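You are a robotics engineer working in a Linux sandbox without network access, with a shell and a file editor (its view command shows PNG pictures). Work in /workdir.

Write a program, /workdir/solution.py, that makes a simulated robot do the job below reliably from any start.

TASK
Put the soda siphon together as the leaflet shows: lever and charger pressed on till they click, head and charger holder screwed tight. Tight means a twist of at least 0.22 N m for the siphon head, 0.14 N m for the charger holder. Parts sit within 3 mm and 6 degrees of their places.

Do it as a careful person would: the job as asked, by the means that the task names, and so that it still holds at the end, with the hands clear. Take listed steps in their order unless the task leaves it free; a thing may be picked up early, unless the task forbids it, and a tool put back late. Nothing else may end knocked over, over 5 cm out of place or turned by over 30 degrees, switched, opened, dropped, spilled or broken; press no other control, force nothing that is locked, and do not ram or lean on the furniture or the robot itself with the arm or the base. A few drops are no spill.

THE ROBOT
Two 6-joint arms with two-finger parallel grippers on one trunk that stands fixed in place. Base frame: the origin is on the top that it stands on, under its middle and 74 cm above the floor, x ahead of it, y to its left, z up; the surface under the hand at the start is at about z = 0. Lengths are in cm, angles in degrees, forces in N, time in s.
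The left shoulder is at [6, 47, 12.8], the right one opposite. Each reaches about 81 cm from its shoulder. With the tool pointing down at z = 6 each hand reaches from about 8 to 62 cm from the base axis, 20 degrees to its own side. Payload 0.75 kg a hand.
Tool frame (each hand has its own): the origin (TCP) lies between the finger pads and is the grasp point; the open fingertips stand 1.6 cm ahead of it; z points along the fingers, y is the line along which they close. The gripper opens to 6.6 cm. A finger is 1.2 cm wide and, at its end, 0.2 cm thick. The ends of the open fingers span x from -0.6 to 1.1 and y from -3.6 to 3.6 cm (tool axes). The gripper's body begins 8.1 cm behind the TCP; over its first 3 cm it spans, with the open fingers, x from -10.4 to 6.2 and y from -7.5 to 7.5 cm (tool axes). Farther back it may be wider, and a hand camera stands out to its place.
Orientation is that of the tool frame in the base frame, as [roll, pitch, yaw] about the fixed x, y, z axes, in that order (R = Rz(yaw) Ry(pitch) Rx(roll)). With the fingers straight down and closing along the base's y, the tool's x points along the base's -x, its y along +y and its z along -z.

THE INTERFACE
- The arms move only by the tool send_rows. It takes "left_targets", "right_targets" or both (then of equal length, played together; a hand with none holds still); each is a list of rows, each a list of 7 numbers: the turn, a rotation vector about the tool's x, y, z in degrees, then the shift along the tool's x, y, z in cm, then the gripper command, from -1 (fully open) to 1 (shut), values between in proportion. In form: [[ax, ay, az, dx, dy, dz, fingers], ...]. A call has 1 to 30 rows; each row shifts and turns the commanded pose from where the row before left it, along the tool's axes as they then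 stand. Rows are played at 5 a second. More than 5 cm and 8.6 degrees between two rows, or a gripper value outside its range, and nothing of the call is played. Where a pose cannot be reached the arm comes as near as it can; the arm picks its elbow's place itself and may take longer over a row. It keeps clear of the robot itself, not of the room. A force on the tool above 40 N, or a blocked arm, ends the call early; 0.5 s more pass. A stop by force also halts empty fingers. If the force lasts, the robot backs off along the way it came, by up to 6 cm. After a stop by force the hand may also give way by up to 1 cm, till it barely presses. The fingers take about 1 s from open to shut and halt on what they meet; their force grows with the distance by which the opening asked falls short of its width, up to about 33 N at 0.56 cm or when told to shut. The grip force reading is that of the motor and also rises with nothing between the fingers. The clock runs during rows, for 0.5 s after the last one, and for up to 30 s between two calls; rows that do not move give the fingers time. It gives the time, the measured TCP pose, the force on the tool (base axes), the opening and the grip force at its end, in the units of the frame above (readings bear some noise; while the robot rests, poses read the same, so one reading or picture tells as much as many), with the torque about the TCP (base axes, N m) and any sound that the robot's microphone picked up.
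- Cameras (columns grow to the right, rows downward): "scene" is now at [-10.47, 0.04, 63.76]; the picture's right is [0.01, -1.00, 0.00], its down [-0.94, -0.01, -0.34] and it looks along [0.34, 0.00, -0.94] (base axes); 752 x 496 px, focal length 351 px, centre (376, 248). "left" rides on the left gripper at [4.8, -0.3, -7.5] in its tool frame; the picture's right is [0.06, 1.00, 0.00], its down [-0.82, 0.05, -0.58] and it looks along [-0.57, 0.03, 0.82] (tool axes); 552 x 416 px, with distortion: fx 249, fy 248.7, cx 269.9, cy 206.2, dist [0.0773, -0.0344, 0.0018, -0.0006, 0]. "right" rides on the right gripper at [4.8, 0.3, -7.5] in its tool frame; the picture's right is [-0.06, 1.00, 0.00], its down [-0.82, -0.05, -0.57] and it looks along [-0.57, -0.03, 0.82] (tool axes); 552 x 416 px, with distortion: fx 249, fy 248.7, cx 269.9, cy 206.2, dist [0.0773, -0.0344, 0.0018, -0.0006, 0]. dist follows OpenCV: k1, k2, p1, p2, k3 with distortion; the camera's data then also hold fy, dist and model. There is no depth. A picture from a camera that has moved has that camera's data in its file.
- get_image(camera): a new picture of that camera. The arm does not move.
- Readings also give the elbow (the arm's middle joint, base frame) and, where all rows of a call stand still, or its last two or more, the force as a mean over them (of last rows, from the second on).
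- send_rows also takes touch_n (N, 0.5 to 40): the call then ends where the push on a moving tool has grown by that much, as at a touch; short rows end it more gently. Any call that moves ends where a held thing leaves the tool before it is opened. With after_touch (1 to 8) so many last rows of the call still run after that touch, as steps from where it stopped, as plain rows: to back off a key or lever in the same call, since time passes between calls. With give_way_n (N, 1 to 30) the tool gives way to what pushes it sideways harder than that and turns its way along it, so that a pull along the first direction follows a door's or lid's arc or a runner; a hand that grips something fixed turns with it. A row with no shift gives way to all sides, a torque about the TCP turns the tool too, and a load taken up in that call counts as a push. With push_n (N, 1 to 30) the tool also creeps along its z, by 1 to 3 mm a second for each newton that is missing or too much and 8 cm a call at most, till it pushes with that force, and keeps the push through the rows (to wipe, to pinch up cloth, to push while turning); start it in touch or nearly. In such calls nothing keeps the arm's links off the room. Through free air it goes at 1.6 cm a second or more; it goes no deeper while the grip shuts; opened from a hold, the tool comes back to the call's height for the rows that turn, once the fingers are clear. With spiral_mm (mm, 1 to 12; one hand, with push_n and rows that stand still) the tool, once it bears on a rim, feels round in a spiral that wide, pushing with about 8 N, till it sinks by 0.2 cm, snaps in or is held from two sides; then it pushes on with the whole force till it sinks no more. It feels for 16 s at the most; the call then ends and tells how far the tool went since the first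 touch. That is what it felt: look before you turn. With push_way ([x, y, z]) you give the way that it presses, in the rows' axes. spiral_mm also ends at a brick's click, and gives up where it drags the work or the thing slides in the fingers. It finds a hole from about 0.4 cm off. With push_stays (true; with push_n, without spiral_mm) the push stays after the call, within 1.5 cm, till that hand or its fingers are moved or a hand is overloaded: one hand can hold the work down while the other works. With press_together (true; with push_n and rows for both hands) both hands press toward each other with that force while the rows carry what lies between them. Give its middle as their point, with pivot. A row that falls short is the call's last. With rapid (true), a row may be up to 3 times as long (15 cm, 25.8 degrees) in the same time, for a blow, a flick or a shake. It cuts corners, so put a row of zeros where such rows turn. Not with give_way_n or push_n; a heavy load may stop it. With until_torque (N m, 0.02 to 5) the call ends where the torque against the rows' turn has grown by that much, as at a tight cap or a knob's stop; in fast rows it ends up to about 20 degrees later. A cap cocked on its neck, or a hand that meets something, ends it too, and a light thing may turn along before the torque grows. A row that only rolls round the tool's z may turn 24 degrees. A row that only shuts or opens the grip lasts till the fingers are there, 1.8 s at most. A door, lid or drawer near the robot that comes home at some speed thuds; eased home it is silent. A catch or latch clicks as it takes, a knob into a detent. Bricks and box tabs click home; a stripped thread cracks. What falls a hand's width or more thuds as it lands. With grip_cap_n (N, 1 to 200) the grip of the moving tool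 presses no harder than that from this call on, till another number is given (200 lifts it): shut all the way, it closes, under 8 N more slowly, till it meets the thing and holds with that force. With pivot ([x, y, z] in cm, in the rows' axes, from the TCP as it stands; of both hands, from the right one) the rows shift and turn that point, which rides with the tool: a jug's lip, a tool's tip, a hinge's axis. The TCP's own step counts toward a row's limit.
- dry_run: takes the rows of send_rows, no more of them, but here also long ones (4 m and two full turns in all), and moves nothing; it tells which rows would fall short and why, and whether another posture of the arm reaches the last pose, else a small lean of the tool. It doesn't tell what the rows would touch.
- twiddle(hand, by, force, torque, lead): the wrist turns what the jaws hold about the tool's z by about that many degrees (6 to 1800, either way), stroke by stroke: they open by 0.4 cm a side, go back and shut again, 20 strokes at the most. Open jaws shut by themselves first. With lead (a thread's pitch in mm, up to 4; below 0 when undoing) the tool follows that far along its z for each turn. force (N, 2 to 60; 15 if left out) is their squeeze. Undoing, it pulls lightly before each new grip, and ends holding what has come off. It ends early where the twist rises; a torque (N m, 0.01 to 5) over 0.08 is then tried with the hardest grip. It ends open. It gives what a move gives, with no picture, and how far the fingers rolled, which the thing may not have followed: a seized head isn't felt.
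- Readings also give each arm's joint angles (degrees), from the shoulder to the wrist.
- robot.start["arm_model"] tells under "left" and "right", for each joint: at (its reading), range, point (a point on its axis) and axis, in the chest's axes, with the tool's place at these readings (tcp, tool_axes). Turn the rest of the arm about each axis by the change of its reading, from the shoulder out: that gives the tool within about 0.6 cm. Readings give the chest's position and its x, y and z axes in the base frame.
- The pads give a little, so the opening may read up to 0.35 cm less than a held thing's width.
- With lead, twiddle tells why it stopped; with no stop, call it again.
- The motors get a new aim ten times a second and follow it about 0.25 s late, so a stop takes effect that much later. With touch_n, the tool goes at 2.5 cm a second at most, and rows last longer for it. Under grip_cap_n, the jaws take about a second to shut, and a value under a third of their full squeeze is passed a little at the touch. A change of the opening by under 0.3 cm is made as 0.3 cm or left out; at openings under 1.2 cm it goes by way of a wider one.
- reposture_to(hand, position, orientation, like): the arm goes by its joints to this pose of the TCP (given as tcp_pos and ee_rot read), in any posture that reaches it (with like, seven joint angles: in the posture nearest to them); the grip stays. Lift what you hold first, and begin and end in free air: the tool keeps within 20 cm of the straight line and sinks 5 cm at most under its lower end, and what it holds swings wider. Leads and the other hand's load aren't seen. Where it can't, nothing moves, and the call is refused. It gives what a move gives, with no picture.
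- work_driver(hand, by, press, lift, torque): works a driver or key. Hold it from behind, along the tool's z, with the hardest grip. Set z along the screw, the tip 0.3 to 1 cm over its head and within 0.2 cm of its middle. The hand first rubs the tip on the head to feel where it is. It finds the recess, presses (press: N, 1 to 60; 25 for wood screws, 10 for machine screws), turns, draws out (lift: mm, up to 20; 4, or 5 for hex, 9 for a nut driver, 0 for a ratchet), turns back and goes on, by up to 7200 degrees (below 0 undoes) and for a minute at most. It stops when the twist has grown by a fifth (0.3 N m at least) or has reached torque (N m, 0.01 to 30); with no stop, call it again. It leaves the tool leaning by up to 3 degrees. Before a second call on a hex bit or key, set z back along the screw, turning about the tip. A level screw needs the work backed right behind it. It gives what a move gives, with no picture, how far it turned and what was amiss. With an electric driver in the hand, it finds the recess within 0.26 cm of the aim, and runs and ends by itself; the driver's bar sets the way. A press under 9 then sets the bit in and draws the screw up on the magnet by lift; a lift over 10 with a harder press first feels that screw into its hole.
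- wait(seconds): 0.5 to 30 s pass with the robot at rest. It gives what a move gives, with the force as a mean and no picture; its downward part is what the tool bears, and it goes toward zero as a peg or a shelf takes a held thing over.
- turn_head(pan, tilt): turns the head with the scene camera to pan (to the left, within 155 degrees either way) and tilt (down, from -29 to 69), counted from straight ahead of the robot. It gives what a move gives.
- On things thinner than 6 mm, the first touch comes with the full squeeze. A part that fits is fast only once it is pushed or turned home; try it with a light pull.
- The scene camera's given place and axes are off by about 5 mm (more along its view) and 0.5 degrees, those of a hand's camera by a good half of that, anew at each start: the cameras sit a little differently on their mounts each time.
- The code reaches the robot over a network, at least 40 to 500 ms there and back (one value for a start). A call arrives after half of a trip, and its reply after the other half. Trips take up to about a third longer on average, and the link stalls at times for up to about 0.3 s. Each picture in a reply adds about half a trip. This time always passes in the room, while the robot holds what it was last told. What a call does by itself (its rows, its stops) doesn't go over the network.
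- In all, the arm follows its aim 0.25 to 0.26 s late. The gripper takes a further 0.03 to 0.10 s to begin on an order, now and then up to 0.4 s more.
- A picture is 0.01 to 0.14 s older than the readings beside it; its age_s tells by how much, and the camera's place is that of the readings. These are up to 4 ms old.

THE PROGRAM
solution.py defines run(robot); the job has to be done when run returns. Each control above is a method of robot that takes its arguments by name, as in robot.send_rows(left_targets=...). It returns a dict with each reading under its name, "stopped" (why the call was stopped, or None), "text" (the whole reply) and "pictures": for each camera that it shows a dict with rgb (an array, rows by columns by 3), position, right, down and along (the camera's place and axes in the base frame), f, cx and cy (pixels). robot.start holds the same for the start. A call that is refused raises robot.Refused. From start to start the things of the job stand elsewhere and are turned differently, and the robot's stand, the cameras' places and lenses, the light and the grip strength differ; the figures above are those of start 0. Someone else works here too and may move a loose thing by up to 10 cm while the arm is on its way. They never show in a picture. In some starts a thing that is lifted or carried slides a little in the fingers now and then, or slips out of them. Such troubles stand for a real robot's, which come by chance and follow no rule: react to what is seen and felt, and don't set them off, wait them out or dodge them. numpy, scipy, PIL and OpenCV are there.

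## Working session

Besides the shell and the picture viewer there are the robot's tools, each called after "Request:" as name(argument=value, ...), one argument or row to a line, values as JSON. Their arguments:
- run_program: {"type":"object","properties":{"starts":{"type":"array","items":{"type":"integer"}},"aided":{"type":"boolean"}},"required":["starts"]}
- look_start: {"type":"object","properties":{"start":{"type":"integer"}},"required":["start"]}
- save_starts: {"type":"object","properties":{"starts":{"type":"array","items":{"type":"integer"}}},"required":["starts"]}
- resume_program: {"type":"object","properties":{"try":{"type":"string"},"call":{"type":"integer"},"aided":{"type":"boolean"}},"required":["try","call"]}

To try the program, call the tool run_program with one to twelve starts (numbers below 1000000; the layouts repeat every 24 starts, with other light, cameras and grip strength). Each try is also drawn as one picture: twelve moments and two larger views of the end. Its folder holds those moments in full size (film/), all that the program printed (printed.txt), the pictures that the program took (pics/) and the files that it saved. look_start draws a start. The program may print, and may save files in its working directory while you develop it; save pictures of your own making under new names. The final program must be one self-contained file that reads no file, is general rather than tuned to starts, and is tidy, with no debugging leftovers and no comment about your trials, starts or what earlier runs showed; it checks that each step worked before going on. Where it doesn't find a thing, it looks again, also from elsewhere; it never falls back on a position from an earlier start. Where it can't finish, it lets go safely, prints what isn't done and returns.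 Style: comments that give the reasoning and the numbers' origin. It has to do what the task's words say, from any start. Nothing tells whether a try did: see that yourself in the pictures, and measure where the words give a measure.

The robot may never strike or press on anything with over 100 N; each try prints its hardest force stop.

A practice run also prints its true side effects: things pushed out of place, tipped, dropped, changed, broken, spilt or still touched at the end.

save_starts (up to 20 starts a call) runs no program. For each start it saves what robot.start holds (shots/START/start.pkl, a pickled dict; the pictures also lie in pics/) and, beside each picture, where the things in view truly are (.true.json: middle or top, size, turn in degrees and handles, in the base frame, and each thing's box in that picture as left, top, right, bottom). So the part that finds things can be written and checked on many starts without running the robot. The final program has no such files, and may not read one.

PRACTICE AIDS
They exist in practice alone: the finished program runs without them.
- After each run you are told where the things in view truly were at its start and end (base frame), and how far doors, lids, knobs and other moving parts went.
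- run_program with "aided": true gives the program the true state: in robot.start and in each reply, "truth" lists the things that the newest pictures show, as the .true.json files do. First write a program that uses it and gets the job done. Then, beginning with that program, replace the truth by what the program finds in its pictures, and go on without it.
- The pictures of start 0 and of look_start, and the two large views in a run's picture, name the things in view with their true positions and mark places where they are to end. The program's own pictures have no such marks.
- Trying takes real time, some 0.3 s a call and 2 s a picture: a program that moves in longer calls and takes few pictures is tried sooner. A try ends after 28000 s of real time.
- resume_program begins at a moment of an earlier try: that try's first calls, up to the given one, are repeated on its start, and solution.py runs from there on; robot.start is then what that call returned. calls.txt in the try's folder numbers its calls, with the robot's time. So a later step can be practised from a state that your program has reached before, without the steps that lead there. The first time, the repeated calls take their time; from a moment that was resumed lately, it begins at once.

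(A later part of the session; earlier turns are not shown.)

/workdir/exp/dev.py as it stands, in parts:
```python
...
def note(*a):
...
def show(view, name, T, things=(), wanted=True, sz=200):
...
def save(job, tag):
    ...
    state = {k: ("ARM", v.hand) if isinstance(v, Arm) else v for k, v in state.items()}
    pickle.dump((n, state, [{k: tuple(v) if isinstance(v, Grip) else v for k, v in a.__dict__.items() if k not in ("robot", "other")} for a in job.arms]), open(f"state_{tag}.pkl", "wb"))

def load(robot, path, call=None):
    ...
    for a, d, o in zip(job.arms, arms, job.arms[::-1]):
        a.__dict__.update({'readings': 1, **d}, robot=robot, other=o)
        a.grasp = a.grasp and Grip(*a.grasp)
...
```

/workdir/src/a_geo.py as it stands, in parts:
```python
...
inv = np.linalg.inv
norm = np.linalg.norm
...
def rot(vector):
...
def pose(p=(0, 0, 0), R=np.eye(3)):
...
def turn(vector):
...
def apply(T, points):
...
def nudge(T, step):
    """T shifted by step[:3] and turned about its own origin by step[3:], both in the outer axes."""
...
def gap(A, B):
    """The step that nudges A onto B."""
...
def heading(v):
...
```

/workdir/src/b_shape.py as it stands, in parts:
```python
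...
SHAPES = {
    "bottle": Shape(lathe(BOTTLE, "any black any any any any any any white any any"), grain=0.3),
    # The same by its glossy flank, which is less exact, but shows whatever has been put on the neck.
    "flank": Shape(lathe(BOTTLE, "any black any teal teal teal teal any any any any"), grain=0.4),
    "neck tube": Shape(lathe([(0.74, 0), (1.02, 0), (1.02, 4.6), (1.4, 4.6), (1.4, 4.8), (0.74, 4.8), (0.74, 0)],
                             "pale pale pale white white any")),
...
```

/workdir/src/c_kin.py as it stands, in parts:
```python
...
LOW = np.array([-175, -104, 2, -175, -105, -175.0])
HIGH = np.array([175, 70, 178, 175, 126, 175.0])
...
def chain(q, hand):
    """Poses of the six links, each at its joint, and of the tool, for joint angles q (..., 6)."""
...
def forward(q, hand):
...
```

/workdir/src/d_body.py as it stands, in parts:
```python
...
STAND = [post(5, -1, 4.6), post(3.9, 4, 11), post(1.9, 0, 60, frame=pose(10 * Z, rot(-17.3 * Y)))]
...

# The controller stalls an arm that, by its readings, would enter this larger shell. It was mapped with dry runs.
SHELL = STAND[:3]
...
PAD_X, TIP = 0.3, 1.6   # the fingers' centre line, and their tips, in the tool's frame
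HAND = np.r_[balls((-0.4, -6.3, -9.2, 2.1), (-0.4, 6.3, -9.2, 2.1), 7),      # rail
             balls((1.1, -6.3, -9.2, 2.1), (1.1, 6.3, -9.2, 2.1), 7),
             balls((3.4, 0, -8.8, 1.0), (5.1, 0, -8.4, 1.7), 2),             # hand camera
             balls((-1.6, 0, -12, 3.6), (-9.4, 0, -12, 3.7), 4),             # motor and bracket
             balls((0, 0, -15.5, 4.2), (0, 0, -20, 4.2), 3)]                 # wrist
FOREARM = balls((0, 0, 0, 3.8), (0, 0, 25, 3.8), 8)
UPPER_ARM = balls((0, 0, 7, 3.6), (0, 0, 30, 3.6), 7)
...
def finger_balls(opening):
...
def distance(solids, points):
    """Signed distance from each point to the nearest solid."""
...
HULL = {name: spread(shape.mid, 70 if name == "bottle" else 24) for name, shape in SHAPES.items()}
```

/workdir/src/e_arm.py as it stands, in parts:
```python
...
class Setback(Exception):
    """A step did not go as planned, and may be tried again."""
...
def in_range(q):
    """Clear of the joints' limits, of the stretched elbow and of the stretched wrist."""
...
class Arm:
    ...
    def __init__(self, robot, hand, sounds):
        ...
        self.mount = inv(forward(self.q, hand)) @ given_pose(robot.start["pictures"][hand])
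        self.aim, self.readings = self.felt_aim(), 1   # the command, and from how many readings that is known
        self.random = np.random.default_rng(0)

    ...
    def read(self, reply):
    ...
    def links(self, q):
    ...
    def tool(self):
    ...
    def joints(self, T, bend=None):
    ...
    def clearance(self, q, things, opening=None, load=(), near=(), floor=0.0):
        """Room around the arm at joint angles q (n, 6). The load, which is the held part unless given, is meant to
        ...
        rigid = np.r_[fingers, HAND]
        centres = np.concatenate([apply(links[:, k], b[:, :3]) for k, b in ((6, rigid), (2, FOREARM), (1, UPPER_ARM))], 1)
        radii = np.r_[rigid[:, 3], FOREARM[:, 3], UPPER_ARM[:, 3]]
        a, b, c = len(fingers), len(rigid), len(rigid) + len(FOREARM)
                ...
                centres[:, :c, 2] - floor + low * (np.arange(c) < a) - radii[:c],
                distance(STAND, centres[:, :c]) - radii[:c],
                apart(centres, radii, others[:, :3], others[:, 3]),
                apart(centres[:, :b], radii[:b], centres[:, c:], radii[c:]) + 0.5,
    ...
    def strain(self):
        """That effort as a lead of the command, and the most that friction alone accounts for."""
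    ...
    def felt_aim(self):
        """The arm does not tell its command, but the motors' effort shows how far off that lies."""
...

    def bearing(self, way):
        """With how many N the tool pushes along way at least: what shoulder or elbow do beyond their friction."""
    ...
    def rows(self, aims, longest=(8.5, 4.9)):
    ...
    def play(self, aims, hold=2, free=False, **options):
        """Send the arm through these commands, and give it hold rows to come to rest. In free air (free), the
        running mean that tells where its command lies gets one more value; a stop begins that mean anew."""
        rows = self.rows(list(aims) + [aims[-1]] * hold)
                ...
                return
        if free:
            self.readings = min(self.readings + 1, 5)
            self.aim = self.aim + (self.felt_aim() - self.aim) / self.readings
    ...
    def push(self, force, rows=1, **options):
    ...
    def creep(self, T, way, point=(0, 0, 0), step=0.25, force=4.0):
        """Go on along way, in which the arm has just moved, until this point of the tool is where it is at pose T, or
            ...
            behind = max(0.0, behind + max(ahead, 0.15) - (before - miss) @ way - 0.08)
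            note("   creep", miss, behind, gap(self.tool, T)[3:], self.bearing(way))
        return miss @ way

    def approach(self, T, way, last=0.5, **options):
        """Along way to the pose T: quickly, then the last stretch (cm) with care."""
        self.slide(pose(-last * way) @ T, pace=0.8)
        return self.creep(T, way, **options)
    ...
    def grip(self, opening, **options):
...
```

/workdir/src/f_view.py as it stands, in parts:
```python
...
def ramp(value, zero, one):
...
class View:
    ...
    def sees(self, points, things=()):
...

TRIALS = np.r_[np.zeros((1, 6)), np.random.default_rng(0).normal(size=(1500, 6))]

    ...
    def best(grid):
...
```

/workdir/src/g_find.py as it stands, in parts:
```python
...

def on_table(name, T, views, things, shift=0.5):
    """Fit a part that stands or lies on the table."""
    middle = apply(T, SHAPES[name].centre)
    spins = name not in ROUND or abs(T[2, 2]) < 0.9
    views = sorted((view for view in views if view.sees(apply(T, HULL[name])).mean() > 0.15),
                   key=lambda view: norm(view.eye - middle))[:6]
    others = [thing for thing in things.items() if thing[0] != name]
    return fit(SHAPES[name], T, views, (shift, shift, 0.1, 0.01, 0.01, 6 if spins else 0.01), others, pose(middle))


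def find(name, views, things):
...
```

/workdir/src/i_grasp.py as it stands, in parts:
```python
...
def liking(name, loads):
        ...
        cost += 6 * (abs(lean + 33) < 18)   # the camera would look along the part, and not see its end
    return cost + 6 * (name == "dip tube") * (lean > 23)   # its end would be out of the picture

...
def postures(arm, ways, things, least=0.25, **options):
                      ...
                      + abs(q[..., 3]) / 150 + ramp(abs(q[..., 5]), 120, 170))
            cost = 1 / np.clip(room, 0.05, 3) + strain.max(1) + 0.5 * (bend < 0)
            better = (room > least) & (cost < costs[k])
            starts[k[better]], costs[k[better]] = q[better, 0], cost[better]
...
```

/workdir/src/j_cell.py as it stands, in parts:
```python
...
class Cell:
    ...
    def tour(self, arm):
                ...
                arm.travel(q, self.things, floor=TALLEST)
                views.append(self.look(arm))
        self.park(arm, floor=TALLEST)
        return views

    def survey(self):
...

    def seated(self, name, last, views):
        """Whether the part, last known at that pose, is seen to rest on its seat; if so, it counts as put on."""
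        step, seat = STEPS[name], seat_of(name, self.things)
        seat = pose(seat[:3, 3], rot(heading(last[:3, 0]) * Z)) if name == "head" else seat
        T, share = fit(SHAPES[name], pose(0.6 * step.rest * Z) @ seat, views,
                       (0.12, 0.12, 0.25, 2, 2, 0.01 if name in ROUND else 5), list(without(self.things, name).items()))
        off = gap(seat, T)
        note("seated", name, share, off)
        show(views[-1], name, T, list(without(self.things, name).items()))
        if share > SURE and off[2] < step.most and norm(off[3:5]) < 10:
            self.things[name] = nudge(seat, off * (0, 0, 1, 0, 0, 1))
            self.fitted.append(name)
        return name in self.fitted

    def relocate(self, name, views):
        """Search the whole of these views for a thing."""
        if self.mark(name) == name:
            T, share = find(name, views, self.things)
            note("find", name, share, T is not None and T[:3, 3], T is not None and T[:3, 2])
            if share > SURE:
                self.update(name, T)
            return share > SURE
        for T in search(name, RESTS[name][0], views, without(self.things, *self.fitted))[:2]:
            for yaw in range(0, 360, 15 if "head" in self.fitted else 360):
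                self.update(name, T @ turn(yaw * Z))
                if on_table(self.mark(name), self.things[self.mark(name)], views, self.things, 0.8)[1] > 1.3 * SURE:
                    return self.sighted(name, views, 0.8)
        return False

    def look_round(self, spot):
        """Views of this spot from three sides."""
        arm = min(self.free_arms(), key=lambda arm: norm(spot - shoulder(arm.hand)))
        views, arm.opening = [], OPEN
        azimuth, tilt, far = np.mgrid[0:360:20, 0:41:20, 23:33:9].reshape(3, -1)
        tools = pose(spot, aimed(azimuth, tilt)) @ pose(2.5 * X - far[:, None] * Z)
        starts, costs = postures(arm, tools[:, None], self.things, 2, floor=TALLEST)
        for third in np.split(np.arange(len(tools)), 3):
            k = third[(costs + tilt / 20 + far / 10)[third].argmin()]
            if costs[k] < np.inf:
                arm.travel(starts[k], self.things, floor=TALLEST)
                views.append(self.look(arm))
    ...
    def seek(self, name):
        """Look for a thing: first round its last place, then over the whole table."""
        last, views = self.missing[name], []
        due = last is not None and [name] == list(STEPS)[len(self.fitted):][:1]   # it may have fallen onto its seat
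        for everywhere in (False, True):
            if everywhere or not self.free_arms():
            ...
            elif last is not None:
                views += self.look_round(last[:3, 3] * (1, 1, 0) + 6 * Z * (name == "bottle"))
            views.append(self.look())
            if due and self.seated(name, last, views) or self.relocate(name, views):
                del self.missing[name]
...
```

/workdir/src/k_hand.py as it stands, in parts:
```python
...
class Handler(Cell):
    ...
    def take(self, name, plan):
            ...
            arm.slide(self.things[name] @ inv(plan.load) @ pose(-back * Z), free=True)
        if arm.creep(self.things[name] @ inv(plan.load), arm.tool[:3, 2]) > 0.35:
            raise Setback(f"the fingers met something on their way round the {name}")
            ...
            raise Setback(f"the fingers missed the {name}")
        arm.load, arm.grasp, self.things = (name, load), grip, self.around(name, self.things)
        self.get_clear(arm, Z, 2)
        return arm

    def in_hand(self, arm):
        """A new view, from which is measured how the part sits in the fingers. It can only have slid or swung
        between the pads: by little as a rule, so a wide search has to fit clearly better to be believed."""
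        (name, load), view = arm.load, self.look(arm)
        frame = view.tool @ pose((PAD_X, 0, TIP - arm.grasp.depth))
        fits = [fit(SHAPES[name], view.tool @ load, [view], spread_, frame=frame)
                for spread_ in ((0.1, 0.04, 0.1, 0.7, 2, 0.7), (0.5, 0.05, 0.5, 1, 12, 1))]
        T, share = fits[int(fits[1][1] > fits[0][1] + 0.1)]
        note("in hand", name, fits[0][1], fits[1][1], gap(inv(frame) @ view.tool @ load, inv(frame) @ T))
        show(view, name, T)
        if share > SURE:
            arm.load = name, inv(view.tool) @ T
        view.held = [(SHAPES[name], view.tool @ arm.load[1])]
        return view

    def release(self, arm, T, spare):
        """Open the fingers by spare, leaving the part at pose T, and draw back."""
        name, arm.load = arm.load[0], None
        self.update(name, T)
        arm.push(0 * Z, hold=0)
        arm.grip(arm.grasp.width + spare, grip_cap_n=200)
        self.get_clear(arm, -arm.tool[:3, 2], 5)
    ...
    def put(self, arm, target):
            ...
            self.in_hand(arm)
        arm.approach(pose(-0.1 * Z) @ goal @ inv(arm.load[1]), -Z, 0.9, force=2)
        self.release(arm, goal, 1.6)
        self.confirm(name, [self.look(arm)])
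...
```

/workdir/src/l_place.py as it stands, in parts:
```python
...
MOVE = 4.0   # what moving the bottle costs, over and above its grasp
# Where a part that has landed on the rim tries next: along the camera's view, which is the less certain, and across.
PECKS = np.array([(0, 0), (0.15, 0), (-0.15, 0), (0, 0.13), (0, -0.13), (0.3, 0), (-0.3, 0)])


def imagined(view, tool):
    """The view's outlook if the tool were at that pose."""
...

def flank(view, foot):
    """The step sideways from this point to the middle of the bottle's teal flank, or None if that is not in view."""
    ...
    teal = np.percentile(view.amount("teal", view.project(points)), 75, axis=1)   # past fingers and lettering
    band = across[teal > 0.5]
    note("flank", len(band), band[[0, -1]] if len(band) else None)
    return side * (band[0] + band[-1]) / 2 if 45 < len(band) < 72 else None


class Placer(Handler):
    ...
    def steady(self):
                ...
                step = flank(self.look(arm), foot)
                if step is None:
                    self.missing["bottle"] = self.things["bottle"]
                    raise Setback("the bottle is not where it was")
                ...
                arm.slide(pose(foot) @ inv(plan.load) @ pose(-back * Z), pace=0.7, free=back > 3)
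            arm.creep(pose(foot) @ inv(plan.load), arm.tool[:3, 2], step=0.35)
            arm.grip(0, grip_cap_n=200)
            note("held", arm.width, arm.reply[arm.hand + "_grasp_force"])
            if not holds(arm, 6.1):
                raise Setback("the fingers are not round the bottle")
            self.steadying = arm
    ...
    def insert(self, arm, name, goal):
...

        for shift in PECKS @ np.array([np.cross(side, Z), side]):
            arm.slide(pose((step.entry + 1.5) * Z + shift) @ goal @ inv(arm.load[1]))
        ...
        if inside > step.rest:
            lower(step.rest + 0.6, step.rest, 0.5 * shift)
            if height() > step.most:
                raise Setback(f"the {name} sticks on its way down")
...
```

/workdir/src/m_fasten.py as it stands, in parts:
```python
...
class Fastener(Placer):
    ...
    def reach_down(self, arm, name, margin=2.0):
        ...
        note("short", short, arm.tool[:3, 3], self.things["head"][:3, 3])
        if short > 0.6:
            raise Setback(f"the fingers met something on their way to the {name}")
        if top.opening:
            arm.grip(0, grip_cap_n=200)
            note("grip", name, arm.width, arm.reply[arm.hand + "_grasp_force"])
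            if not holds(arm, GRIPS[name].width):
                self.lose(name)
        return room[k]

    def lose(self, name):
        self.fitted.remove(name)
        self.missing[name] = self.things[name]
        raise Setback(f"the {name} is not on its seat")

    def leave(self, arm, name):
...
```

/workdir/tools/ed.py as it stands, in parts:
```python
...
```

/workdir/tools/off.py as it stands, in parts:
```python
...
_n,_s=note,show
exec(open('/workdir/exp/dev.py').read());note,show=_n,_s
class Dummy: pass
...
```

```bash
cd /workdir; export OMP_NUM_THREADS=1 OPENBLAS_NUM_THREADS=1; python3 - <<'E'
import sys;sys.path.insert(0,'tools')
from ed import sub
sub('src/e_arm.py',
('''        self.aim, self.readings = self.felt_aim(), 1   # the command, and from how many readings that is known
''','''        self.glimpses = []             # the views of that part since it last moved in the fingers, and its pose then
        self.snags = np.zeros((0, 6))  # postures in which the arm was held up with nothing in its way
        self.resume()
'''),
('''        centres = np.concatenate([apply(links[:, k], b[:, :3]) for k, b in ((6, rigid), (2, FOREARM), (1, UPPER_ARM))], 1)
''','''        centres, as_read = (np.concatenate([apply(T[:, k], b[:, :3]) for k, b in ((6, rigid), (2, FOREARM), (1, UPPER_ARM))], 1)
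                            for T in (links, chain(q, self.hand)))
'''),
('''                distance(STAND, centres[:, :c]) - radii[:c],
''','''                np.minimum(distance(STAND[:3], centres[:, :c]), distance(SHELL, as_read[:, :c])) - radii[:c],
'''),
('''    def bearing(self, way):''','''    def resume(self):
        """Take the command from the present reading alone; readings counts those that it is known from."""
        self.aim, self.readings = self.felt_aim(), 1

    def bearing(self, way):'''),
('''        running mean that tells where its command lies gets one more value; a stop begins that mean anew."""''',
'''        running mean that tells where its command lies gets one more value. A stop begins that mean anew, and so does a
        stall, which shows as a command more than 1.3 cm off the felt one (otherwise they agree within 1 cm)."""'''),
('''                self.aim, self.readings = self.felt_aim(), 1
                if "torque"''','''                self.resume()
                if "torque"'''),
('''        if free:
            self.readings''','''        if hold and norm(gap(*forward(np.array([self.aim, self.felt_aim()]), self.hand))[:3]) > 1.3:
            note("STALL", self.q)
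            self.resume()
        elif free:
            self.readings'''),
('''            note("   creep", miss, behind, gap(self.tool, T)[3:], self.bearing(way))
''','''            note("   creep", miss, behind, gap(self.tool, T)[3:], self.bearing(way))
        if behind >= 2:
            note("SNAG", self.q)
            self.snags = np.r_[self.snags, [self.q]]
            self.resume()
'''))
sub('src/i_grasp.py',
('''            cost = 1 / np.clip(room, 0.05, 3) + strain.max(1) + 0.5 * (bend < 0)
''','''            snagged = 6 * ramp(norm(q[:, -1:] - arm.snags, axis=2), 40, 10).sum(1)
            cost = 1 / np.clip(room, 0.05, 3) + strain.max(1) + 0.5 * (bend < 0) + snagged
'''),
('''    return cost + 6 * (name == "dip tube") * (lean > 23)   # its end''','''    return cost + 5 * (name == "dip tube") * (lean > 12)   # its end'''))
sub('src/g_find.py',
('''def on_table(name, T, views, things, shift=0.5):
    """Fit a part that stands or lies on the table."""
    middle = apply(T, SHAPES[name].centre)
    spins = name not in ROUND or abs(T[2, 2]) < 0.9
    views = sorted((view for view in views if view.sees(apply(T, HULL[name])).mean() > 0.15),
                   key=lambda view: norm(view.eye - middle))[:6]
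    others = [thing for thing in things.items() if thing[0] != name]
    return fit(SHAPES[name], T, views, (shift, shift, 0.1, 0.01, 0.01, 6 if spins else 0.01), others, pose(middle))
''','''def nearest(name, T, views):
    """The six closest of the views that show the part at this pose."""
    points = apply(T, HULL[name])
    return sorted((view for view in views if view.sees(points).mean() > 0.15),
                  key=lambda view: norm(view.eye - points.mean(0)))[:6]


def on_table(name, T, views, things, shift=0.5):
    """Fit a part that is known to be level, as it is on the table or on the bottle."""
    yaw = 6 if name not in ROUND or abs(T[2, 2]) < 0.9 else 0.01
    others = [thing for thing in things.items() if thing[0] != name]
    return fit(SHAPES[name], T, nearest(name, T, views), (shift, shift, 0.1, 0.01, 0.01, yaw), others,
               pose(apply(T, SHAPES[name].centre)))
'''))
s=open('src/j_cell.py').read()
a=s.index('    def seated(self');b=s.index('    def look_round(self')
s=s[:a]+'''    def seated(self, name, last, views):
        """Whether the part, last known at that pose, is seen to rest on its seat; if so, it counts as put on."""
        step, seat = STEPS[name], seat_of(name, self.things)
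        seat = pose(seat[:3, 3], rot(heading(last[:3, 0]) * Z)) if name == "head" else seat
        T, share = fit(SHAPES[name], pose(0.6 * step.rest * Z) @ seat, nearest(name, seat, views),
                       (0.12, 0.12, 0.25, 2, 2, 0.01 if name in ROUND else 5), list(without(self.things, name).items()))
        off = gap(seat, T)
        note("seated", name, share, off)
        show(views[-1], name, T, list(without(self.things, name).items()))
        if share > SURE and off[2] < step.most and norm(off[3:5]) < 10:
            self.things[name] = nudge(seat, off * (0, 0, 1, 0, 0, 1))
            self.fitted.append(name)
        return name in self.fitted

    def lose(self, name):
        self.fitted.remove(name)
        self.missing[name] = self.things[name]

    def relocate(self, name, views):
        """Search the whole of these views for a thing on the table. Look-alikes reach a share of 0.3."""
        T, share = find(name, views, self.things)
        note("find", name, share, T is not None and T[:3, 3], T is not None and T[:3, 2])
        if share > 0.4:
            self.update(name, T)
        return share > 0.4

    def turned(self, head, views):
        """The head's pose at the turn that fits best. Its dome is round and fits at any, so all have to be tried."""
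        others = without(self.things, *list(STEPS)[3:])
        fits = [on_table("head", head @ turn(yaw * Z), views, others, 0.2) for yaw in range(0, 360, 15)]
        note("turned", np.array([share for T, share in fits]))
        return fits[np.argmax([share + 0.05 * (k == 0) for k, (T, share) in enumerate(fits)])][0]

    def retrace(self, views):
        """Search these views for the bottle's flank. Half of that mirrors the table, so half the share will do."""
        loose, old = without(self.things, "bottle", *self.fitted, *self.missing), self.things["bottle"]
        for T in search("bottle", RESTS["bottle"][0], views, loose)[:2]:
            T, share = on_table("flank", T, views, loose, 0.8)
            note("retrace", share, gap(old, T)[:3])
            if share > SURE / 2:
                self.update("bottle", nudge(old, gap(old, T) * (1, 1, 0, 0, 0, 0)))
                self.arranged &= norm(gap(old, T)[:2]) < 1
                if "head" in self.fitted:
                    self.update("head", self.turned(self.things["head"], views))
                return True
        return False

    def by_seat(self, name):
        """Whether this missing part is the next to go on, and was last known close to its seat."""
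        last, due = self.missing[name], [name] == list(STEPS)[len(self.fitted):][:1]
        return due and last is not None and "bottle" in self.things and norm((last - self.things["bottle"])[:2, 3]) < 7

    def recognise(self, name, views):
        """Whether the missing thing is somewhere in these views."""
        top = self.mark(name)
        if top != name:
            if not self.retrace(views):
                return False
            if not self.sighted(name, views) and top not in self.fast and len(self.missing) == 1:
                self.lose(top)   # the bottle is there, but not what was put on it last
            return True
        if self.by_seat(name) and self.retrace(views):   # it may be on its seat after all, and the bottle have shifted
            last = pose(seat_of(name, self.things)[:3, 3] + 0.5 * Z, rot(heading(self.missing[name][:3, 0]) * Z))
            if self.seated(name, self.turned(last, views) if name == "head" else last, views):
                return True
        return self.relocate(name, views)

'''+s[b:]
open('src/j_cell.py','w').write(s)
sub('src/j_cell.py',
('''        last, views = self.missing[name], []
        due = last is not None and [name] == list(STEPS)[len(self.fitted):][:1]   # it may have fallen onto its seat
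''','''        last, views = self.missing[name], []
'''),
('''6 * Z * (name == "bottle"))''','''8 * Z * (name == "bottle" or self.by_seat(name)))'''),
('''            if due and self.seated(name, last, views) or self.relocate(name, views):''','''            if self.recognise(name, views):'''))
sub('src/m_fasten.py',
('''        if short > 0.6:
            raise''','''        if short > 0.6:
            self.missing["bottle"] = self.things["bottle"]
            raise'''),
('''            if not holds(arm, GRIPS[name].width):
                self.lose(name)
        return room[k]

    def lose(self, name):
        self.fitted.remove(name)
        self.missing[name] = self.things[name]
        raise Setback(f"the {name} is not on its seat")
''','''            if not holds(arm, GRIPS[name].width):
                self.lose(name)
                raise Setback(f"the fingers do not find the {name} on its seat")
        return room[k]
'''),
('''                self.lose(name)
        arm.push(-2 * Z, rows=5)''','''                self.lose(name)
                raise Setback(f"the {name} is not on its seat")
        arm.push(-2 * Z, rows=5)'''))
s=open('src/k_hand.py').read()
a=s.index('    def in_hand(self');b=s.index('    def release(self')
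s=s[:a]+'''    def in_hand(self, arm):
        """A new view, from which is measured how the part sits in the fingers. All views since it was taken are fitted
        together, as each has another background. It may also have slid or swung between the pads; that is believed if
        a wide search in the new view fits clearly better."""
        name, view = arm.load[0], self.look(arm)
        shape, frame = SHAPES[name], view.tool @ pose((PAD_X, 0, TIP - arm.grasp.depth))
        before, *views = arm.glimpses
        views = [imagined(old, view.tool) for old in views[-3:]] + [copy.copy(view)]
        T, share = fit(shape, view.tool @ before, views, (0.15, 0.04, 0.2, 0.7, 2, 0.7), frame=frame)
        stayed, slid = (fit(shape, T, [view], spread_, frame=frame) for spread_ in ([0.01] * 6, (0.5, 0.05, 0.5, 1, 12, 1)))
        note("in hand", name, share, stayed[1], slid[1], gap(inv(frame) @ view.tool @ arm.load[1], inv(frame) @ T), gap(inv(frame) @ T, inv(frame) @ slid[0]))
        if slid[1] > max(stayed[1] + 0.15, 0.5):
            (T, share), before, views = slid, inv(view.tool) @ slid[0], views[-1:]
        show(view, name, T)
        arm.glimpses = [before] + views
        if share > SURE:
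            arm.load = name, inv(view.tool) @ T
        view.held = [(shape, view.tool @ arm.load[1])]
        return view

'''+s[b:]
open('src/k_hand.py','w').write(s)
sub('src/k_hand.py',
('''            views.append(self.look(arm))
            self.confirm(name, views)
''','''            views.append(self.look(arm))
            for some in (views[-1:], views)[:len(views)]:   # first the new view alone: the part may just have been moved
                self.confirm(name, some)
'''),
('''        arm.load, arm.grasp, self.things = (name, load), grip, self.around(name, self.things)
        self.get_clear(arm, Z, 2)
''','''        arm.load, arm.grasp, arm.glimpses, self.things = (name, load), grip, [load], self.around(name, self.things)
        self.get_clear(arm, Z, 2)
        if name != "bottle":
            self.in_hand(arm)   # over the bare table its edges show best
'''),
('''        arm.approach(pose(-0.1 * Z) @ goal @ inv(arm.load[1]), -Z, 0.9, force=2)
''','''        if arm.approach(pose(-0.1 * Z) @ goal @ inv(arm.load[1]), -Z, 0.9, force=2) > 0.9:
            raise Setback(f"the {name} does not come down to the table")
'''))
s=open('src/l_place.py').read()
a=s.index('def imagined(');b=s.index('def flank(');im=s[a:b];s=s[:a]+s[b:]
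open('src/l_place.py','w').write(s)
sub('src/f_view.py',('TRIALS = np.r_',im+'TRIALS = np.r_'))
sub('src/l_place.py',
('''# Where a part that has landed on the rim tries next: along the camera's view, which is the less certain, and across.
PECKS = np.array([(0, 0), (0.15, 0), (-0.15, 0), (0, 0.13), (0, -0.13), (0.3, 0), (-0.3, 0)])
''','''# Where a part that has landed on the rim tries next: along the camera's view, which is the less certain, and across.
# The unit is the part's play in its seat, so that these spots leave no gaps: 0.35 cm for the dip tube, else about 0.1.
PECKS = [(0, 0), (1.4, 0), (-1.4, 0), (2.8, 0), (-2.8, 0)] + [(a * x, b * 1.2) for x in (0.7, 2.1) for a in (1, -1) for b in (1, -1)]
'''),
('''    band = across[teal > 0.5]
    note("flank", len(band), band[[0, -1]] if len(band) else None)
    return side * (band[0] + band[-1]) / 2 if 45 < len(band) < 72 else None
''','''    band = across[(teal > 0.5) & (abs(across - across[np.convolve(teal, np.ones(55), "same").argmax()]) < 3.7)]
    note("flank", len(band), band[[0, -1]] if len(band) else None)
    if 42 < len(band) < 72:   # where the band is narrower than the bottle, gloss has taken an edge: it tells less then
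        middle, doubt = (band[0] + band[-1]) / 2, max(6.1 - np.ptp(band), 0) / 4
        return side * (middle - np.clip(middle, -doubt, doubt))
'''),
('''                if step is None:
                    self.missing''','''                if step is None or norm(step) > 1.2:
                    self.missing'''),
('''            arm.creep(pose(foot) @ inv(plan.load), arm.tool[:3, 2], step=0.35)
            arm.grip(0, grip_cap_n=200)
            note("held", arm.width, arm.reply[arm.hand + "_grasp_force"])
            if not holds(arm, 6.1):
                raise''','''            short = arm.creep(pose(foot) @ inv(plan.load), arm.tool[:3, 2], step=0.35)
            if short < 0.9:
                arm.grip(0, grip_cap_n=200)
            note("held", short, arm.width, arm.reply[arm.hand + "_grasp_force"])
            if not holds(arm, 6.1):
                self.missing["bottle"] = self.things["bottle"]
                raise'''),
('''        for shift in PECKS @ np.array([np.cross(side, Z), side]):''','''        for shift in PECKS @ np.array([np.cross(side, Z), side]) * (0.35 if name == "dip tube" else 0.105):'''),
('''            lower(step.rest + 0.6, step.rest, 0.5 * shift)
            if height() > step.most:''','''            lower(step.rest + 0.6, step.rest, 0.5 * shift * (name != "dip tube"))
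            if height() > step.most + (name == "neck tube"):   # that one is light and smooth: it drops the last bit'''))
E
grep -n "def holds" -A3 src/i_grasp.py; tools/lg.sh 037_start26 757 1100 | cut -c1-140 | tail -22; grep -h "grip\b\|held" runs/037_start*/log.txt | grep held | awk '{print $3}' | sort | tr '\n' ' '
```

```text
44:def holds(arm, width):
45-    """Whether the fingers are shut on something of this width; the pads give a little."""
46-    return abs(arm.width - width + 0.12) < 0.4
47-
761 SETBACK the holder is not seen on its seat
773 seated holder .13 [.23 -.21 .84 1.83 .1 0.]
773 find holder .26 [-16.05 26.57 1.13] [1. -0. -0.]
818 seated holder .13 [.23 -.24 .87 1.13 .38 0.]
818 find holder .00 False False
818 SETBACK the holder is nowhere to be seen
828 seated holder .12 [.19 -.11 .72 -1.92 3.95 -0.]
828 find holder .27 [-15.96 26.51 1.24] [1. 0. -0.]
873 seated holder .11 [.22 -.1 .62 -1.51 3.41 0.]
873 find holder .00 False False
873 SETBACK the holder is nowhere to be seen
883 seated holder .09 [-.11 -.1 .75 1.56 .1 0.]
883 find holder .32 [-9.81 25.69 1.31] [-0. 1. 0.]
883 STEP place holder 1721.20
883 take holder 3.21 left [139.19 -19.91 141.83 -8.84 55.49 52.48] [.99 -0. -.13] (0, 0, 4.6)
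885 sighted holder .01 [.17 -0. -0. -0. -0. -1.15]
885 SETBACK the holder is not where it was
896 seated holder .04 [-.03 -.02 .34 .54 -.48 -0.]
896 find holder .26 [-24.14 -28.84 1.43] [-.99 .1 0.]
943 seated holder .16 [0. -.21 .26 4.18 -.77 0.]
943 find holder .09 [-24.28 -32.94 1.48] [-.98 -.22 0.]
943 SETBACK the holder is nowhere to be seen
5.38 5.42 5.54 5.96 5.98 5.99 6.00 6.00 6.01 6.01 6.01 6.01 6.02 6.02 6.02 6.04 6.04 6.04 6.05 ['stopped the 
```

```bash
cd /workdir; export OMP_NUM_THREADS=1 OPENBLAS_NUM_THREADS=1; python3 - <<'E'
import sys;sys.path.insert(0,'tools')
from ed import sub
sub('exp/dev.py',('''{k: tuple(v) if isinstance(v, Grip) else v for k''','''{k: tuple(v) if isinstance(v, Grip) else [a.load[1]] * bool(v) if k == "glimpses" and a.load else [] if k == "glimpses" else v for k'''),
("{'readings': 1, **d}","{'readings': 1, 'snags': np.zeros((0, 6)), 'glimpses': [d['load'][1]] if d['load'] else [], **d}"))
E
nohup python3 tools/t_job.py 0 0 6 2 0 4 1 3 5 7 8 9 10 11 12 13 14 15 16 17 18 19 20 21 22 23 > view/mock_all.txt 2>&1 &
sleep 420; cat view/mock_all.txt
```

```text
 6 BAD 312s calls 0 pics 0 T 0 
     !SETBACK no grasp brings the neck tube to the bottle 
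     !SETBACK no grasp brings the neck tube to the bottle 
     !SETBACK no grasp brings the neck tube to the bottle 
     !SETBACK no grasp brings the neck tube to the bottle 
     !SETBACK no grasp brings the neck tube to the bottle 
     !SETBACK no grasp brings the neck tube to the bottle 
     !SETBACK no grasp brings the neck tube to the bottle 
 2 OK   84s calls 473 pics 80 T 1259 MOVE[12.,6. bot:l1 nec:l2 dip:l2 gas:l2 hea:r2 H:r2 lev:l3 H:r2 cha:l2 hol:r6 H:r2 
 0 OK  121s calls 519 pics 92 T 1375 MOVE[,3.6,12.,,0. bot:r2 nec:l3 dip:l1 gas:l2 MOVE[,6.,10.8,0. bot:l1 RELAY hea:r2 hea:l2 H:r2 RELAY lev:r1 lev:l2 H:r2 cha:l2 hol:l2 H:r2 
 4 OK   98s calls 473 pics 83 T 1215 MOVE[16.8,7.2,0. bot:r1 nec:l4 dip:l2 gas:l2 hea:l1 H:r2 RELAY lev:r2 lev:l2 H:r2 cha:l3 hol:r4 H:r2 
 1 OK   82s calls 425 pics 73 T 1123 nec:l2 dip:l2 gas:l2 hea:l1 H:r2 lev:r4 H:r2 cha:l2 hol:l4 
 3 OK   80s calls 439 pics 75 T 1167 nec:l2 dip:l1 gas:l5 MOVE[,8.4,-10.8,,0. bot:l1 hea:r1 H:l2 lev:r2 cha:r2 H:l2 hol:r3 
```

```bash
cd /workdir; cat view/mock_all.txt | cut -c1-200 | tail -n +9; pgrep -af t_job | head -3
```

```text
 2 OK   84s calls 473 pics 80 T 1259 MOVE[12.,6. bot:l1 nec:l2 dip:l2 gas:l2 hea:r2 H:r2 lev:l3 H:r2 cha:l2 hol:r6 H:r2 
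 0 OK  121s calls 519 pics 92 T 1375 MOVE[,3.6,12.,,0. bot:r2 nec:l3 dip:l1 gas:l2 MOVE[,6.,10.8,0. bot:l1 RELAY hea:r2 hea:l2 H:r2 RELAY lev:r1 lev:l2 H:r2 cha:l2 hol:l2 H:r2 
 4 OK   98s calls 473 pics 83 T 1215 MOVE[16.8,7.2,0. bot:r1 nec:l4 dip:l2 gas:l2 hea:l1 H:r2 RELAY lev:r2 lev:l2 H:r2 cha:l3 hol:r4 H:r2 
 1 OK   82s calls 425 pics 73 T 1123 nec:l2 dip:l2 gas:l2 hea:l1 H:r2 lev:r4 H:r2 cha:l2 hol:l4 
 3 OK   80s calls 439 pics 75 T 1167 nec:l2 dip:l1 gas:l5 MOVE[,8.4,-10.8,,0. bot:l1 hea:r1 H:l2 lev:r2 cha:r2 H:l2 hol:r3 
 5 OK   99s calls 463 pics 81 T 1221 nec:l2 dip:l3 gas:l2 MOVE[15.6,-7.2,0. bot:r1 hea:r1 H:l2 lev:r3 RELAY cha:r4 cha:r2 H:l2 hol:r3 
 7 OK   70s calls 421 pics 76 T 1105 MOVE[12.,,3.6,0. bot:r1 nec:l2 dip:l3 gas:l2 hea:r2 H:r2 lev:l2 cha:l4 hol:r4 H:r2 
 8 OK   82s calls 417 pics 75 T 1099 MOVE[10.8,6.,,0. bot:r1 nec:l2 dip:l2 gas:l2 hea:r2 H:r2 lev:l4 cha:l3 hol:r3 H:r2 
 9 OK  125s calls 455 pics 80 T 1209 MOVE[15.6,7.2,0. bot:l1 nec:r4 dip:r6 gas:r3 hea:l1 H:r2 lev:l3 cha:l4 RELAY hol:r4 hol:r3 H:r2 
10 OK  113s calls 471 pics 83 T 1248 MOVE[14.4,7.2,0. bot:r1 nec:l2 dip:l2 gas:l2 hea:l2 H:r2 RELAY lev:l8 lev:l2 H:r2 cha:l3 hol:r2 H:r2 
11 OK   86s calls 472 pics 81 T 1221 MOVE[,3.6,13.2,0. bot:l1 nec:l2 dip:l1 gas:l2 hea:l3 H:r3 lev:l4 H:r3 cha:l3 hol:r2 H:r3 
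12 OK   80s calls 427 pics 73 T 1132 nec:l3 dip:l6 gas:l2 hea:r1 H:l4 lev:r2 cha:r3 H:l4 hol:r3 
13 OK   86s calls 442 pics 80 T 1185 nec:l2 dip:l3 gas:l2 hea:r2 H:r2 lev:l3 H:r2 RELAY cha:l3 cha:l2 H:r2 hol:r3 H:r2 
14 OK   80s calls 416 pics 74 T 1080 MOVE[12.,-7.2,0. bot:r1 nec:l4 dip:l6 gas:l3 hea:r1 H:l2 lev:r3 cha:r3 hol:r3 
15 OK  113s calls 495 pics 85 T 1316 MOVE[13.2,-4.8,0. bot:l1 nec:r3 dip:r2 gas:r2 hea:l2 H:l2 lev:l6 H:l2 RELAY cha:r6 cha:r2 H:l2 hol:l3 H:l2 
16 OK   92s calls 444 pics 77 T 1161 MOVE[21.6,8.4,0. bot:r1 nec:l2 dip:l2 gas:l2 hea:r3 H:r2 lev:l6 cha:l4 hol:r7 H:r2 
17 OK   90s calls 427 pics 75 T 1154 nec:r8 dip:r6 gas:r2 hea:r1 H:l2 lev:r2 cha:r4 H:l2 hol:r3 H:l2 
```

```bash
cd /workdir; export OMP_NUM_THREADS=1 OPENBLAS_NUM_THREADS=1; cat exp/k1.py | head -60; cat tools/t_dry2.py 2>/dev/null | head -60; ls tools; cat > tools/t_l6.py <<'E'
import sys;sys.path.insert(0,'/workdir/tools')
import lib
from off import *
job=state('037_start30/state_11_0.pkl');arm=job.arms[0];name='neck tube';print(job.things[name][:3,3])
grip=GRIPS[name];tools,awk=grasps(name,job.things[name],grip)
ways=from_behind(tools);rows=[]
for bend in (1,-1):
    q=arm.joints(ways,bend);ok=in_range(q).all(1)
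    for k in np.nonzero(ok)[0]:
        c=arm.clearance(q[k],job.around(name,job.things),opening=grip.width+SLACK,load=None,near=['table']).min()
        rigid=np.r_[finger_balls(grip.width+SLACK),HAND];T=chain(q[k,2],'left');d=distance(SHELL,apply(T[6],rigid[:,:3]))-rigid[:,3]
        rows.append((c,bend,k,d.min(),d.argmin(),q[k,2],tools[k][:3,2]))
rows.sort(key=lambda r:-r[0]);print(len(rows),len(tools))
for r in rows[:14]: print('%.2f'%r[0],r[1],r[2],'%.2f'%r[3],r[4],r[5].round(0),r[6])
print(LOW,HIGH)
E
python3 tools/t_l6.py
```

```text
def main(robot):
    job = Job(robot); left, right = job.arms
    scene = job.look(); scene.wood = np.median(scene.table_colours(), 0)
    job.things["leaflet"] = find_leaflet(scene)[0]
    job.park(right, floor=TALLEST); job.park(left, floor=TALLEST)
    arm = left; rng = np.random.default_rng(int(abs(robot.start["left_tcp_pos"][0] * 1000)))
    out = []
    def stand(q, opening):
        L = arm.links(q); b = np.r_[finger_balls(opening), HAND]
        return np.minimum((distance(STAND, apply(L[:, 6], b[:, :3])) - b[:, 3]).min(1), (distance(STAND, apply(L[:, 2], FOREARM[:, :3])) - FOREARM[:, 3]).min(1))
    for opening, mode in ((3.5, 0), (6.6, 1)):
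        arm.opening = opening
        arm.travel(arm.joints(pose((14, 22, 32), aimed(-60, 0)), 1), job.things, floor=TALLEST)
        n = 0
        while n < 330:
            centre = [(6, 47, 0), (0, 0, 0)][rng.integers(2)]
            p = centre + rot(rng.uniform(0, 360) * Z) @ X * rng.uniform(4, 22) + rng.uniform(2, 24) ** 1.5 / 5 * Z
            if p[1] > 47: continue
            T = pose(p, aimed(rng.uniform(0, 360), rng.uniform(-60, 60) if mode == 0 else rng.uniform(-90, 90)))
            way = T[:3, 2] if rng.random() < .5 else unit((centre - p) * (1, 1, 0) + rng.normal(size=3) * 3)
            line = pose(np.linspace(-7, 1, 21)[:, None] * way) @ T
            q = arm.joints(line, 1)
            if not in_range(q).all() or abs(np.diff(q, axis=0)).max() > 10: continue
            room = stand(q, opening)
            if room[0] < 3.5 or room[-1] > -0.5 or arm.clearance(q[:1], {})[0] < 2: continue
            try:
                saved = arm.random; corners = arm.route(q[0], {}, margin=3.4)
            except Setback:
                continue
            if len(corners) > 3: continue
            path = np.concatenate([between(a, b, np.linspace(0, 1, 9 // (len(corners) - 1) + 1)[1:]) for a, b in zip(corners, corners[1:])] + [q[1:]])
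            rows = arm.rows(path, longest=(170, 100))
            if len(rows) != len(path): continue
            try:
                r = robot._r.dry_run(left_targets=rows)
            except robot.Refused as e:
                continue
            out.append((opening, path, r["text"])); n += 1
    pickle.dump(out, open("dry.pkl", "wb"))
from t_dry import *
FREE,HIT=[],[]
for o,p,t in D:
    k=parse(t)
    if k is not None and (k<=len(p)-20 or 'body' not in t): continue
    if k is None: FREE.append((o,p[-1]))
    else: FREE.append((o,p[k-1]));HIT.append((o,p[k]))
def B(S):
    out=[]
    for o,q in S:
        L=chain(q,'left');b=np.r_[finger_balls(o),HAND];out.append(np.r_[np.c_[apply(L[6],b[:,:3]),b[:,3]],np.c_[apply(L[2],FOREARM[:,:3]),FOREARM[:,3]]])
    return np.array(out)
F,H=B(FREE),B(HIT)
if __name__=='__main__':
    s=14;ims=[]
    fb=F.reshape(-1,4);isf=np.tile(np.arange(F.shape[1])<36,len(F))
    for z in (1.5,3,5,7,9,11,13,15,17,19):
        im=np.full((26*s,44*s,3),255,np.uint8)
        for b,f in zip(fb,isf):
            r2=b[3]**2-(b[2]-z)**2
            if abs(b[2]-z)<max(b[3],.5): cv2.circle(im,(int((b[0]+18)*s),int((52-b[1])*s)),max(1,int(np.sqrt(max(r2,0))*s)),(200,120,0) if f else (160,220,160),-1)
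        for r in (7,10): cv2.circle(im,(24*s,5*s),r*s,(0,0,255),1)
        cv2.putText(im,f'z{z}',(5,20),0,.7,(0,0,0),2);ims.append(cv2.resize(im,None,fx=.6,fy=.6,interpolation=cv2.INTER_AREA))
    cv2.imwrite('/workdir/view/p.png',np.vstack([np.hstack(ims[:5]),np.hstack(ims[5:])]))
ba.py
both.py
build.sh
cal5.py
calls.py
ed.py
epi.py
gauge.py
geo.py
grip.py
harvest.py
hv.py
idp.py
idq.py
kinfit.py
lag.py
lag2.py
lg.sh
lib.py
lin.py
lin2.py
maps.py
mock.py
nopick.py
off.py
pics.py
plot.py
pp.py
replay.py
servo.py
servo2.py
shapes0.py
shapes1.py
sheet.py
shown.py
t_aim.py
t_dry.py
t_dry2.py
t_dry3.py
t_find.py
t_flank.py
t_flank2.py
t_job.py
t_leaf.py
t_mem.py
t_pick.py
t_plan.py
t_route.py
t_route2.py
t_route3.py
t_second.py
tab.py
zoom.py
[ 7.25 34.77  0.04]
464 408
0.28 1 187 0.28 24 [ 84. -30. 153.  -2.  64.   2.] [-0.03  0.13 -0.99]
0.18 1 140 0.18 0 [ 76. -16. 146.   3.  71.   7.] [-0.19  0.33 -0.92]
0.09 1 116 0.09 0 [ 74.  -9. 143.   3.  75.   5.] [-0.25  0.43 -0.87]
0.07 1 164 0.07 5 [ 78. -23. 150.   1.  67.  10.] [-0.13  0.22 -0.97]
0.01 1 92 0.01 0 [ 73.  -3. 140.   4.  79.   4.] [-0.3   0.53 -0.79]
-0.03 1 89 -0.03 18 [ 96.  -2. 140.  -9.  80. -12.] [ 0.16  0.59 -0.79]
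-0.04 1 113 -0.04 18 [ 95.  -9. 143.  -9.  75. -13.] [ 0.13  0.48 -0.87]
-0.04 1 137 -0.04 18 [ 94. -16. 146.  -8.  71. -15.] [ 0.1   0.37 -0.92]
-0.05 1 317 -0.05 9 [ 96.  -4. 140.  -9.  80. 168.] [ 0.16  0.59 -0.79]
-0.05 1 293 -0.05 9 [ 95. -10. 144.  -9.  76. 167.] [ 0.13  0.48 -0.87]
-0.06 1 269 -0.06 9 [ 94. -17. 147.  -8.  72. 165.] [ 0.1   0.37 -0.92]
-0.06 1 68 -0.06 0 [ 72.   4. 137.   5.  83.   2.] [-0.35  0.61 -0.71]
-0.10 1 65 -0.03 18 [ 97.   4. 137. -10.  84. -11.] [ 0.18  0.68 -0.71]
-0.21 1 40 -0.21 18 [106.   9. 136. -15.  87. -14.] [ 0.4   0.69 -0.61]
[-175. -104.    2. -175. -105. -175.] [175.  70. 178. 175. 126. 175.]
```

```bash
cd /workdir/tools; export OMP_NUM_THREADS=1 OPENBLAS_NUM_THREADS=1; cat > t_dry4.py <<'E'
from t_dry2 import *
for nm,S in (('free',F),('hit',H)):
    d=distance(SHELL,S[...,:3])-S[...,3];k=d.argmin(1);m=d.min(1);own=np.array([S[i,k[i],1]>25 for i in range(len(S))]);fing=k<36
    for lab,sel in (('base fingers',own&fing),('base body',own&~fing),('mast fingers',~own&fing),('mast body',~own&~fing)):
        if sel.any(): print(nm,lab,sel.sum(),np.percentile(m[sel],[0,10,25,50,75,90,100]))
E
python3 t_dry4.py; cd ..; tail -7 view/mock_all.txt | cut -c1-200; tools/lg.sh 037_start30 55 100 all | grep -v SAVE | head -24 | cut -c1-130
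```

```text
free base fingers 515 [-2.91 -2.03 -1.11 -0.43  0.03  0.27  1.54]
free base body 91 [-4.06 -2.56 -1.72 -1.1  -0.73 -0.34  0.36]
free mast fingers 258 [-1.5  -0.97 -0.72 -0.44  0.23  0.47  1.07]
free mast body 432 [-3.35 -1.68 -1.15 -0.82 -0.55 -0.19  0.66]
hit base fingers 444 [-3.16 -1.94 -1.11 -0.59 -0.23  0.01  1.18]
hit base body 68 [-2.95 -2.38 -1.76 -1.14 -0.82 -0.53  0.15]
hit mast fingers 224 [-1.79 -1.22 -0.89 -0.53  0.01  0.19  0.67]
hit mast body 291 [-3.72 -1.95 -1.43 -1.12 -0.72 -0.31  0.37]
11 OK   86s calls 472 pics 81 T 1221 MOVE[,3.6,13.2,0. bot:l1 nec:l2 dip:l1 gas:l2 hea:l3 H:r3 lev:l4 H:r3 cha:l3 hol:r2 H:r3 
12 OK   80s calls 427 pics 73 T 1132 nec:l3 dip:l6 gas:l2 hea:r1 H:l4 lev:r2 cha:r3 H:l4 hol:r3 
13 OK   86s calls 442 pics 80 T 1185 nec:l2 dip:l3 gas:l2 hea:r2 H:r2 lev:l3 H:r2 RELAY cha:l3 cha:l2 H:r2 hol:r3 H:r2 
14 OK   80s calls 416 pics 74 T 1080 MOVE[12.,-7.2,0. bot:r1 nec:l4 dip:l6 gas:l3 hea:r1 H:l2 lev:r3 cha:r3 hol:r3 
15 OK  113s calls 495 pics 85 T 1316 MOVE[13.2,-4.8,0. bot:l1 nec:r3 dip:r2 gas:r2 hea:l2 H:l2 lev:l6 H:l2 RELAY cha:r6 cha:r2 H:l2 hol:l3 H:l2 
16 OK   92s calls 444 pics 77 T 1161 MOVE[21.6,8.4,0. bot:r1 nec:l2 dip:l2 gas:l2 hea:r3 H:r2 lev:l6 cha:l4 hol:r7 H:r2 
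17 OK   90s calls 427 pics 75 T 1154 nec:r8 dip:r6 gas:r2 hea:r1 H:l2 lev:r2 cha:r4 H:l2 hol:r3 H:l2 
 55 review bottle .67
 55 review block .94
 55 review dip tube .64
 55 review head .77
 55 review holder .86
 55 review charger .72
 55 review lever .71
 55 review neck tube .81
 55 review gasket .76
 55 STEP place neck tube 107.60
 55 outlook 
 55 take neck tube 2.59 left [86.85 -43.11 147.94 -3.3 74.88 -39.27] [-0. 0. -1.] (0, 0, 4.7)
 57 sighted neck tube .86 [.05 -.04 -.13 -0. 0. -0.]
 59 sighted neck tube .87 [0. -.02 -.03 -0. 0. -0.]
 61 creep [.13 -.1 -4.6] .14 [.42 -.01 -.02] .46
 62 creep [.13 -.11 -4.58] .29 [.41 -.01 -.02] .55
 63 creep [.11 -.13 -4.57] .45 [.41 .03 -.04] .32
 64 creep [.05 .06 -4.39] .44 [.73 .03 -.14] 3.93
 65 creep [.04 .05 -4.38] .59 [.7 .04 -.15] 4.46
 65 SETBACK the fingers met something on their way round the neck tube
 67 review bottle .67
 67 review block .94
 67 review dip tube .63
 67 review head .76
```

```bash
cd /workdir; export OMP_NUM_THREADS=1 OPENBLAS_NUM_THREADS=1; python3 - <<'E'
import sys;sys.path.insert(0,'tools')
from ed import sub
sub('src/e_arm.py',
('distance(SHELL, as_read[:, :c])) - radii[:c],','distance(SHELL, as_read[:, :c]) + 0.4) - radii[:c],'),
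('''            note("SNAG", self.q)
            self.snags = np.r_[self.snags, [self.q]]
            self.resume()
''','''            self.resume()   # held up with nothing felt: the controller has not taken those steps
'''),
('''        self.snags = np.zeros((0, 6))  # postures in which the arm was held up with nothing in its way
''','''        self.snags = np.zeros((0, 6))  # postures that the arm was held up on its way to
'''),
('''    def approach(self, T, way''','''    def reaches(self, T, within, **options):
        """Creep along the fingers to the pose T, and tell whether it came this close; if not, T is shunned from now on."""
        arrived = self.creep(T, self.tool[:3, 2], **options) < within
        self.snags = self.snags if arrived else np.r_[self.snags, [self.joints(T)]]
        return arrived

    def approach(self, T, way'''))
sub('src/d_body.py',('''# The controller stalls an arm that, by its readings, would enter this larger shell. It was mapped with dry runs.''',
'''# The controller stalls an arm that, by its readings, would enter this larger shell by 0 to 1 cm (mapped with dry runs).'''))
sub('src/k_hand.py',('if arm.creep(self.things[name] @ inv(plan.load), arm.tool[:3, 2]) > 0.35:','if not arm.reaches(self.things[name] @ inv(plan.load), 0.35):'))
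sub('src/l_place.py',('''            short = arm.creep(pose(foot) @ inv(plan.load), arm.tool[:3, 2], step=0.35)
            if short < 0.9:
''','''            if arm.reaches(pose(foot) @ inv(plan.load), 0.9, step=0.35):
'''),('note("held", short, ','note("held", '))
E
wait; sleep 100; tail -6 view/mock_all.txt | cut -c1-200; python3 tools/t_job.py 0 0 6 17 | cut -c1-220
```

```text
14 OK   80s calls 416 pics 74 T 1080 MOVE[12.,-7.2,0. bot:r1 nec:l4 dip:l6 gas:l3 hea:r1 H:l2 lev:r3 cha:r3 hol:r3 
15 OK  113s calls 495 pics 85 T 1316 MOVE[13.2,-4.8,0. bot:l1 nec:r3 dip:r2 gas:r2 hea:l2 H:l2 lev:l6 H:l2 RELAY cha:r6 cha:r2 H:l2 hol:l3 H:l2 
16 OK   92s calls 444 pics 77 T 1161 MOVE[21.6,8.4,0. bot:r1 nec:l2 dip:l2 gas:l2 hea:r3 H:r2 lev:l6 cha:l4 hol:r7 H:r2 
17 OK   90s calls 427 pics 75 T 1154 nec:r8 dip:r6 gas:r2 hea:r1 H:l2 lev:r2 cha:r4 H:l2 hol:r3 H:l2 
18 OK  149s calls 480 pics 84 T 1302 MOVE[13.2,8.4,0. bot:l1 nec:l3 dip:l2 gas:r3 hea:r3 H:r2 lev:l3 RELAY cha:r2 cha:l2 H:r2 hol:r3 H:r2 
19 OK  132s calls 443 pics 75 T 1211 MOVE[-3.6,18.,,0. bot:l1 nec:l2 dip:l1 gas:l2 hea:r6 H:r2 lev:l5 cha:l3 hol:r3 H:r2 
 6 BAD 449s calls 0 pics 0 T 0 
     !SETBACK no grasp brings the neck tube to the bottle 
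     !SETBACK no grasp brings the neck tube to the bottle 
     !SETBACK no grasp brings the neck tube to the bottle 
     !SETBACK no grasp brings the neck tube to the bottle 
     !SETBACK no grasp brings the neck tube to the bottle 
     !SETBACK no grasp brings the neck tube to the bottle 
     !SETBACK no grasp brings the neck tube to the bottle 
17 OK  192s calls 427 pics 75 T 1154 nec:r8 dip:r6 gas:r2 hea:r1 H:l2 lev:r2 cha:r4 H:l2 hol:r3 H:l2 
```

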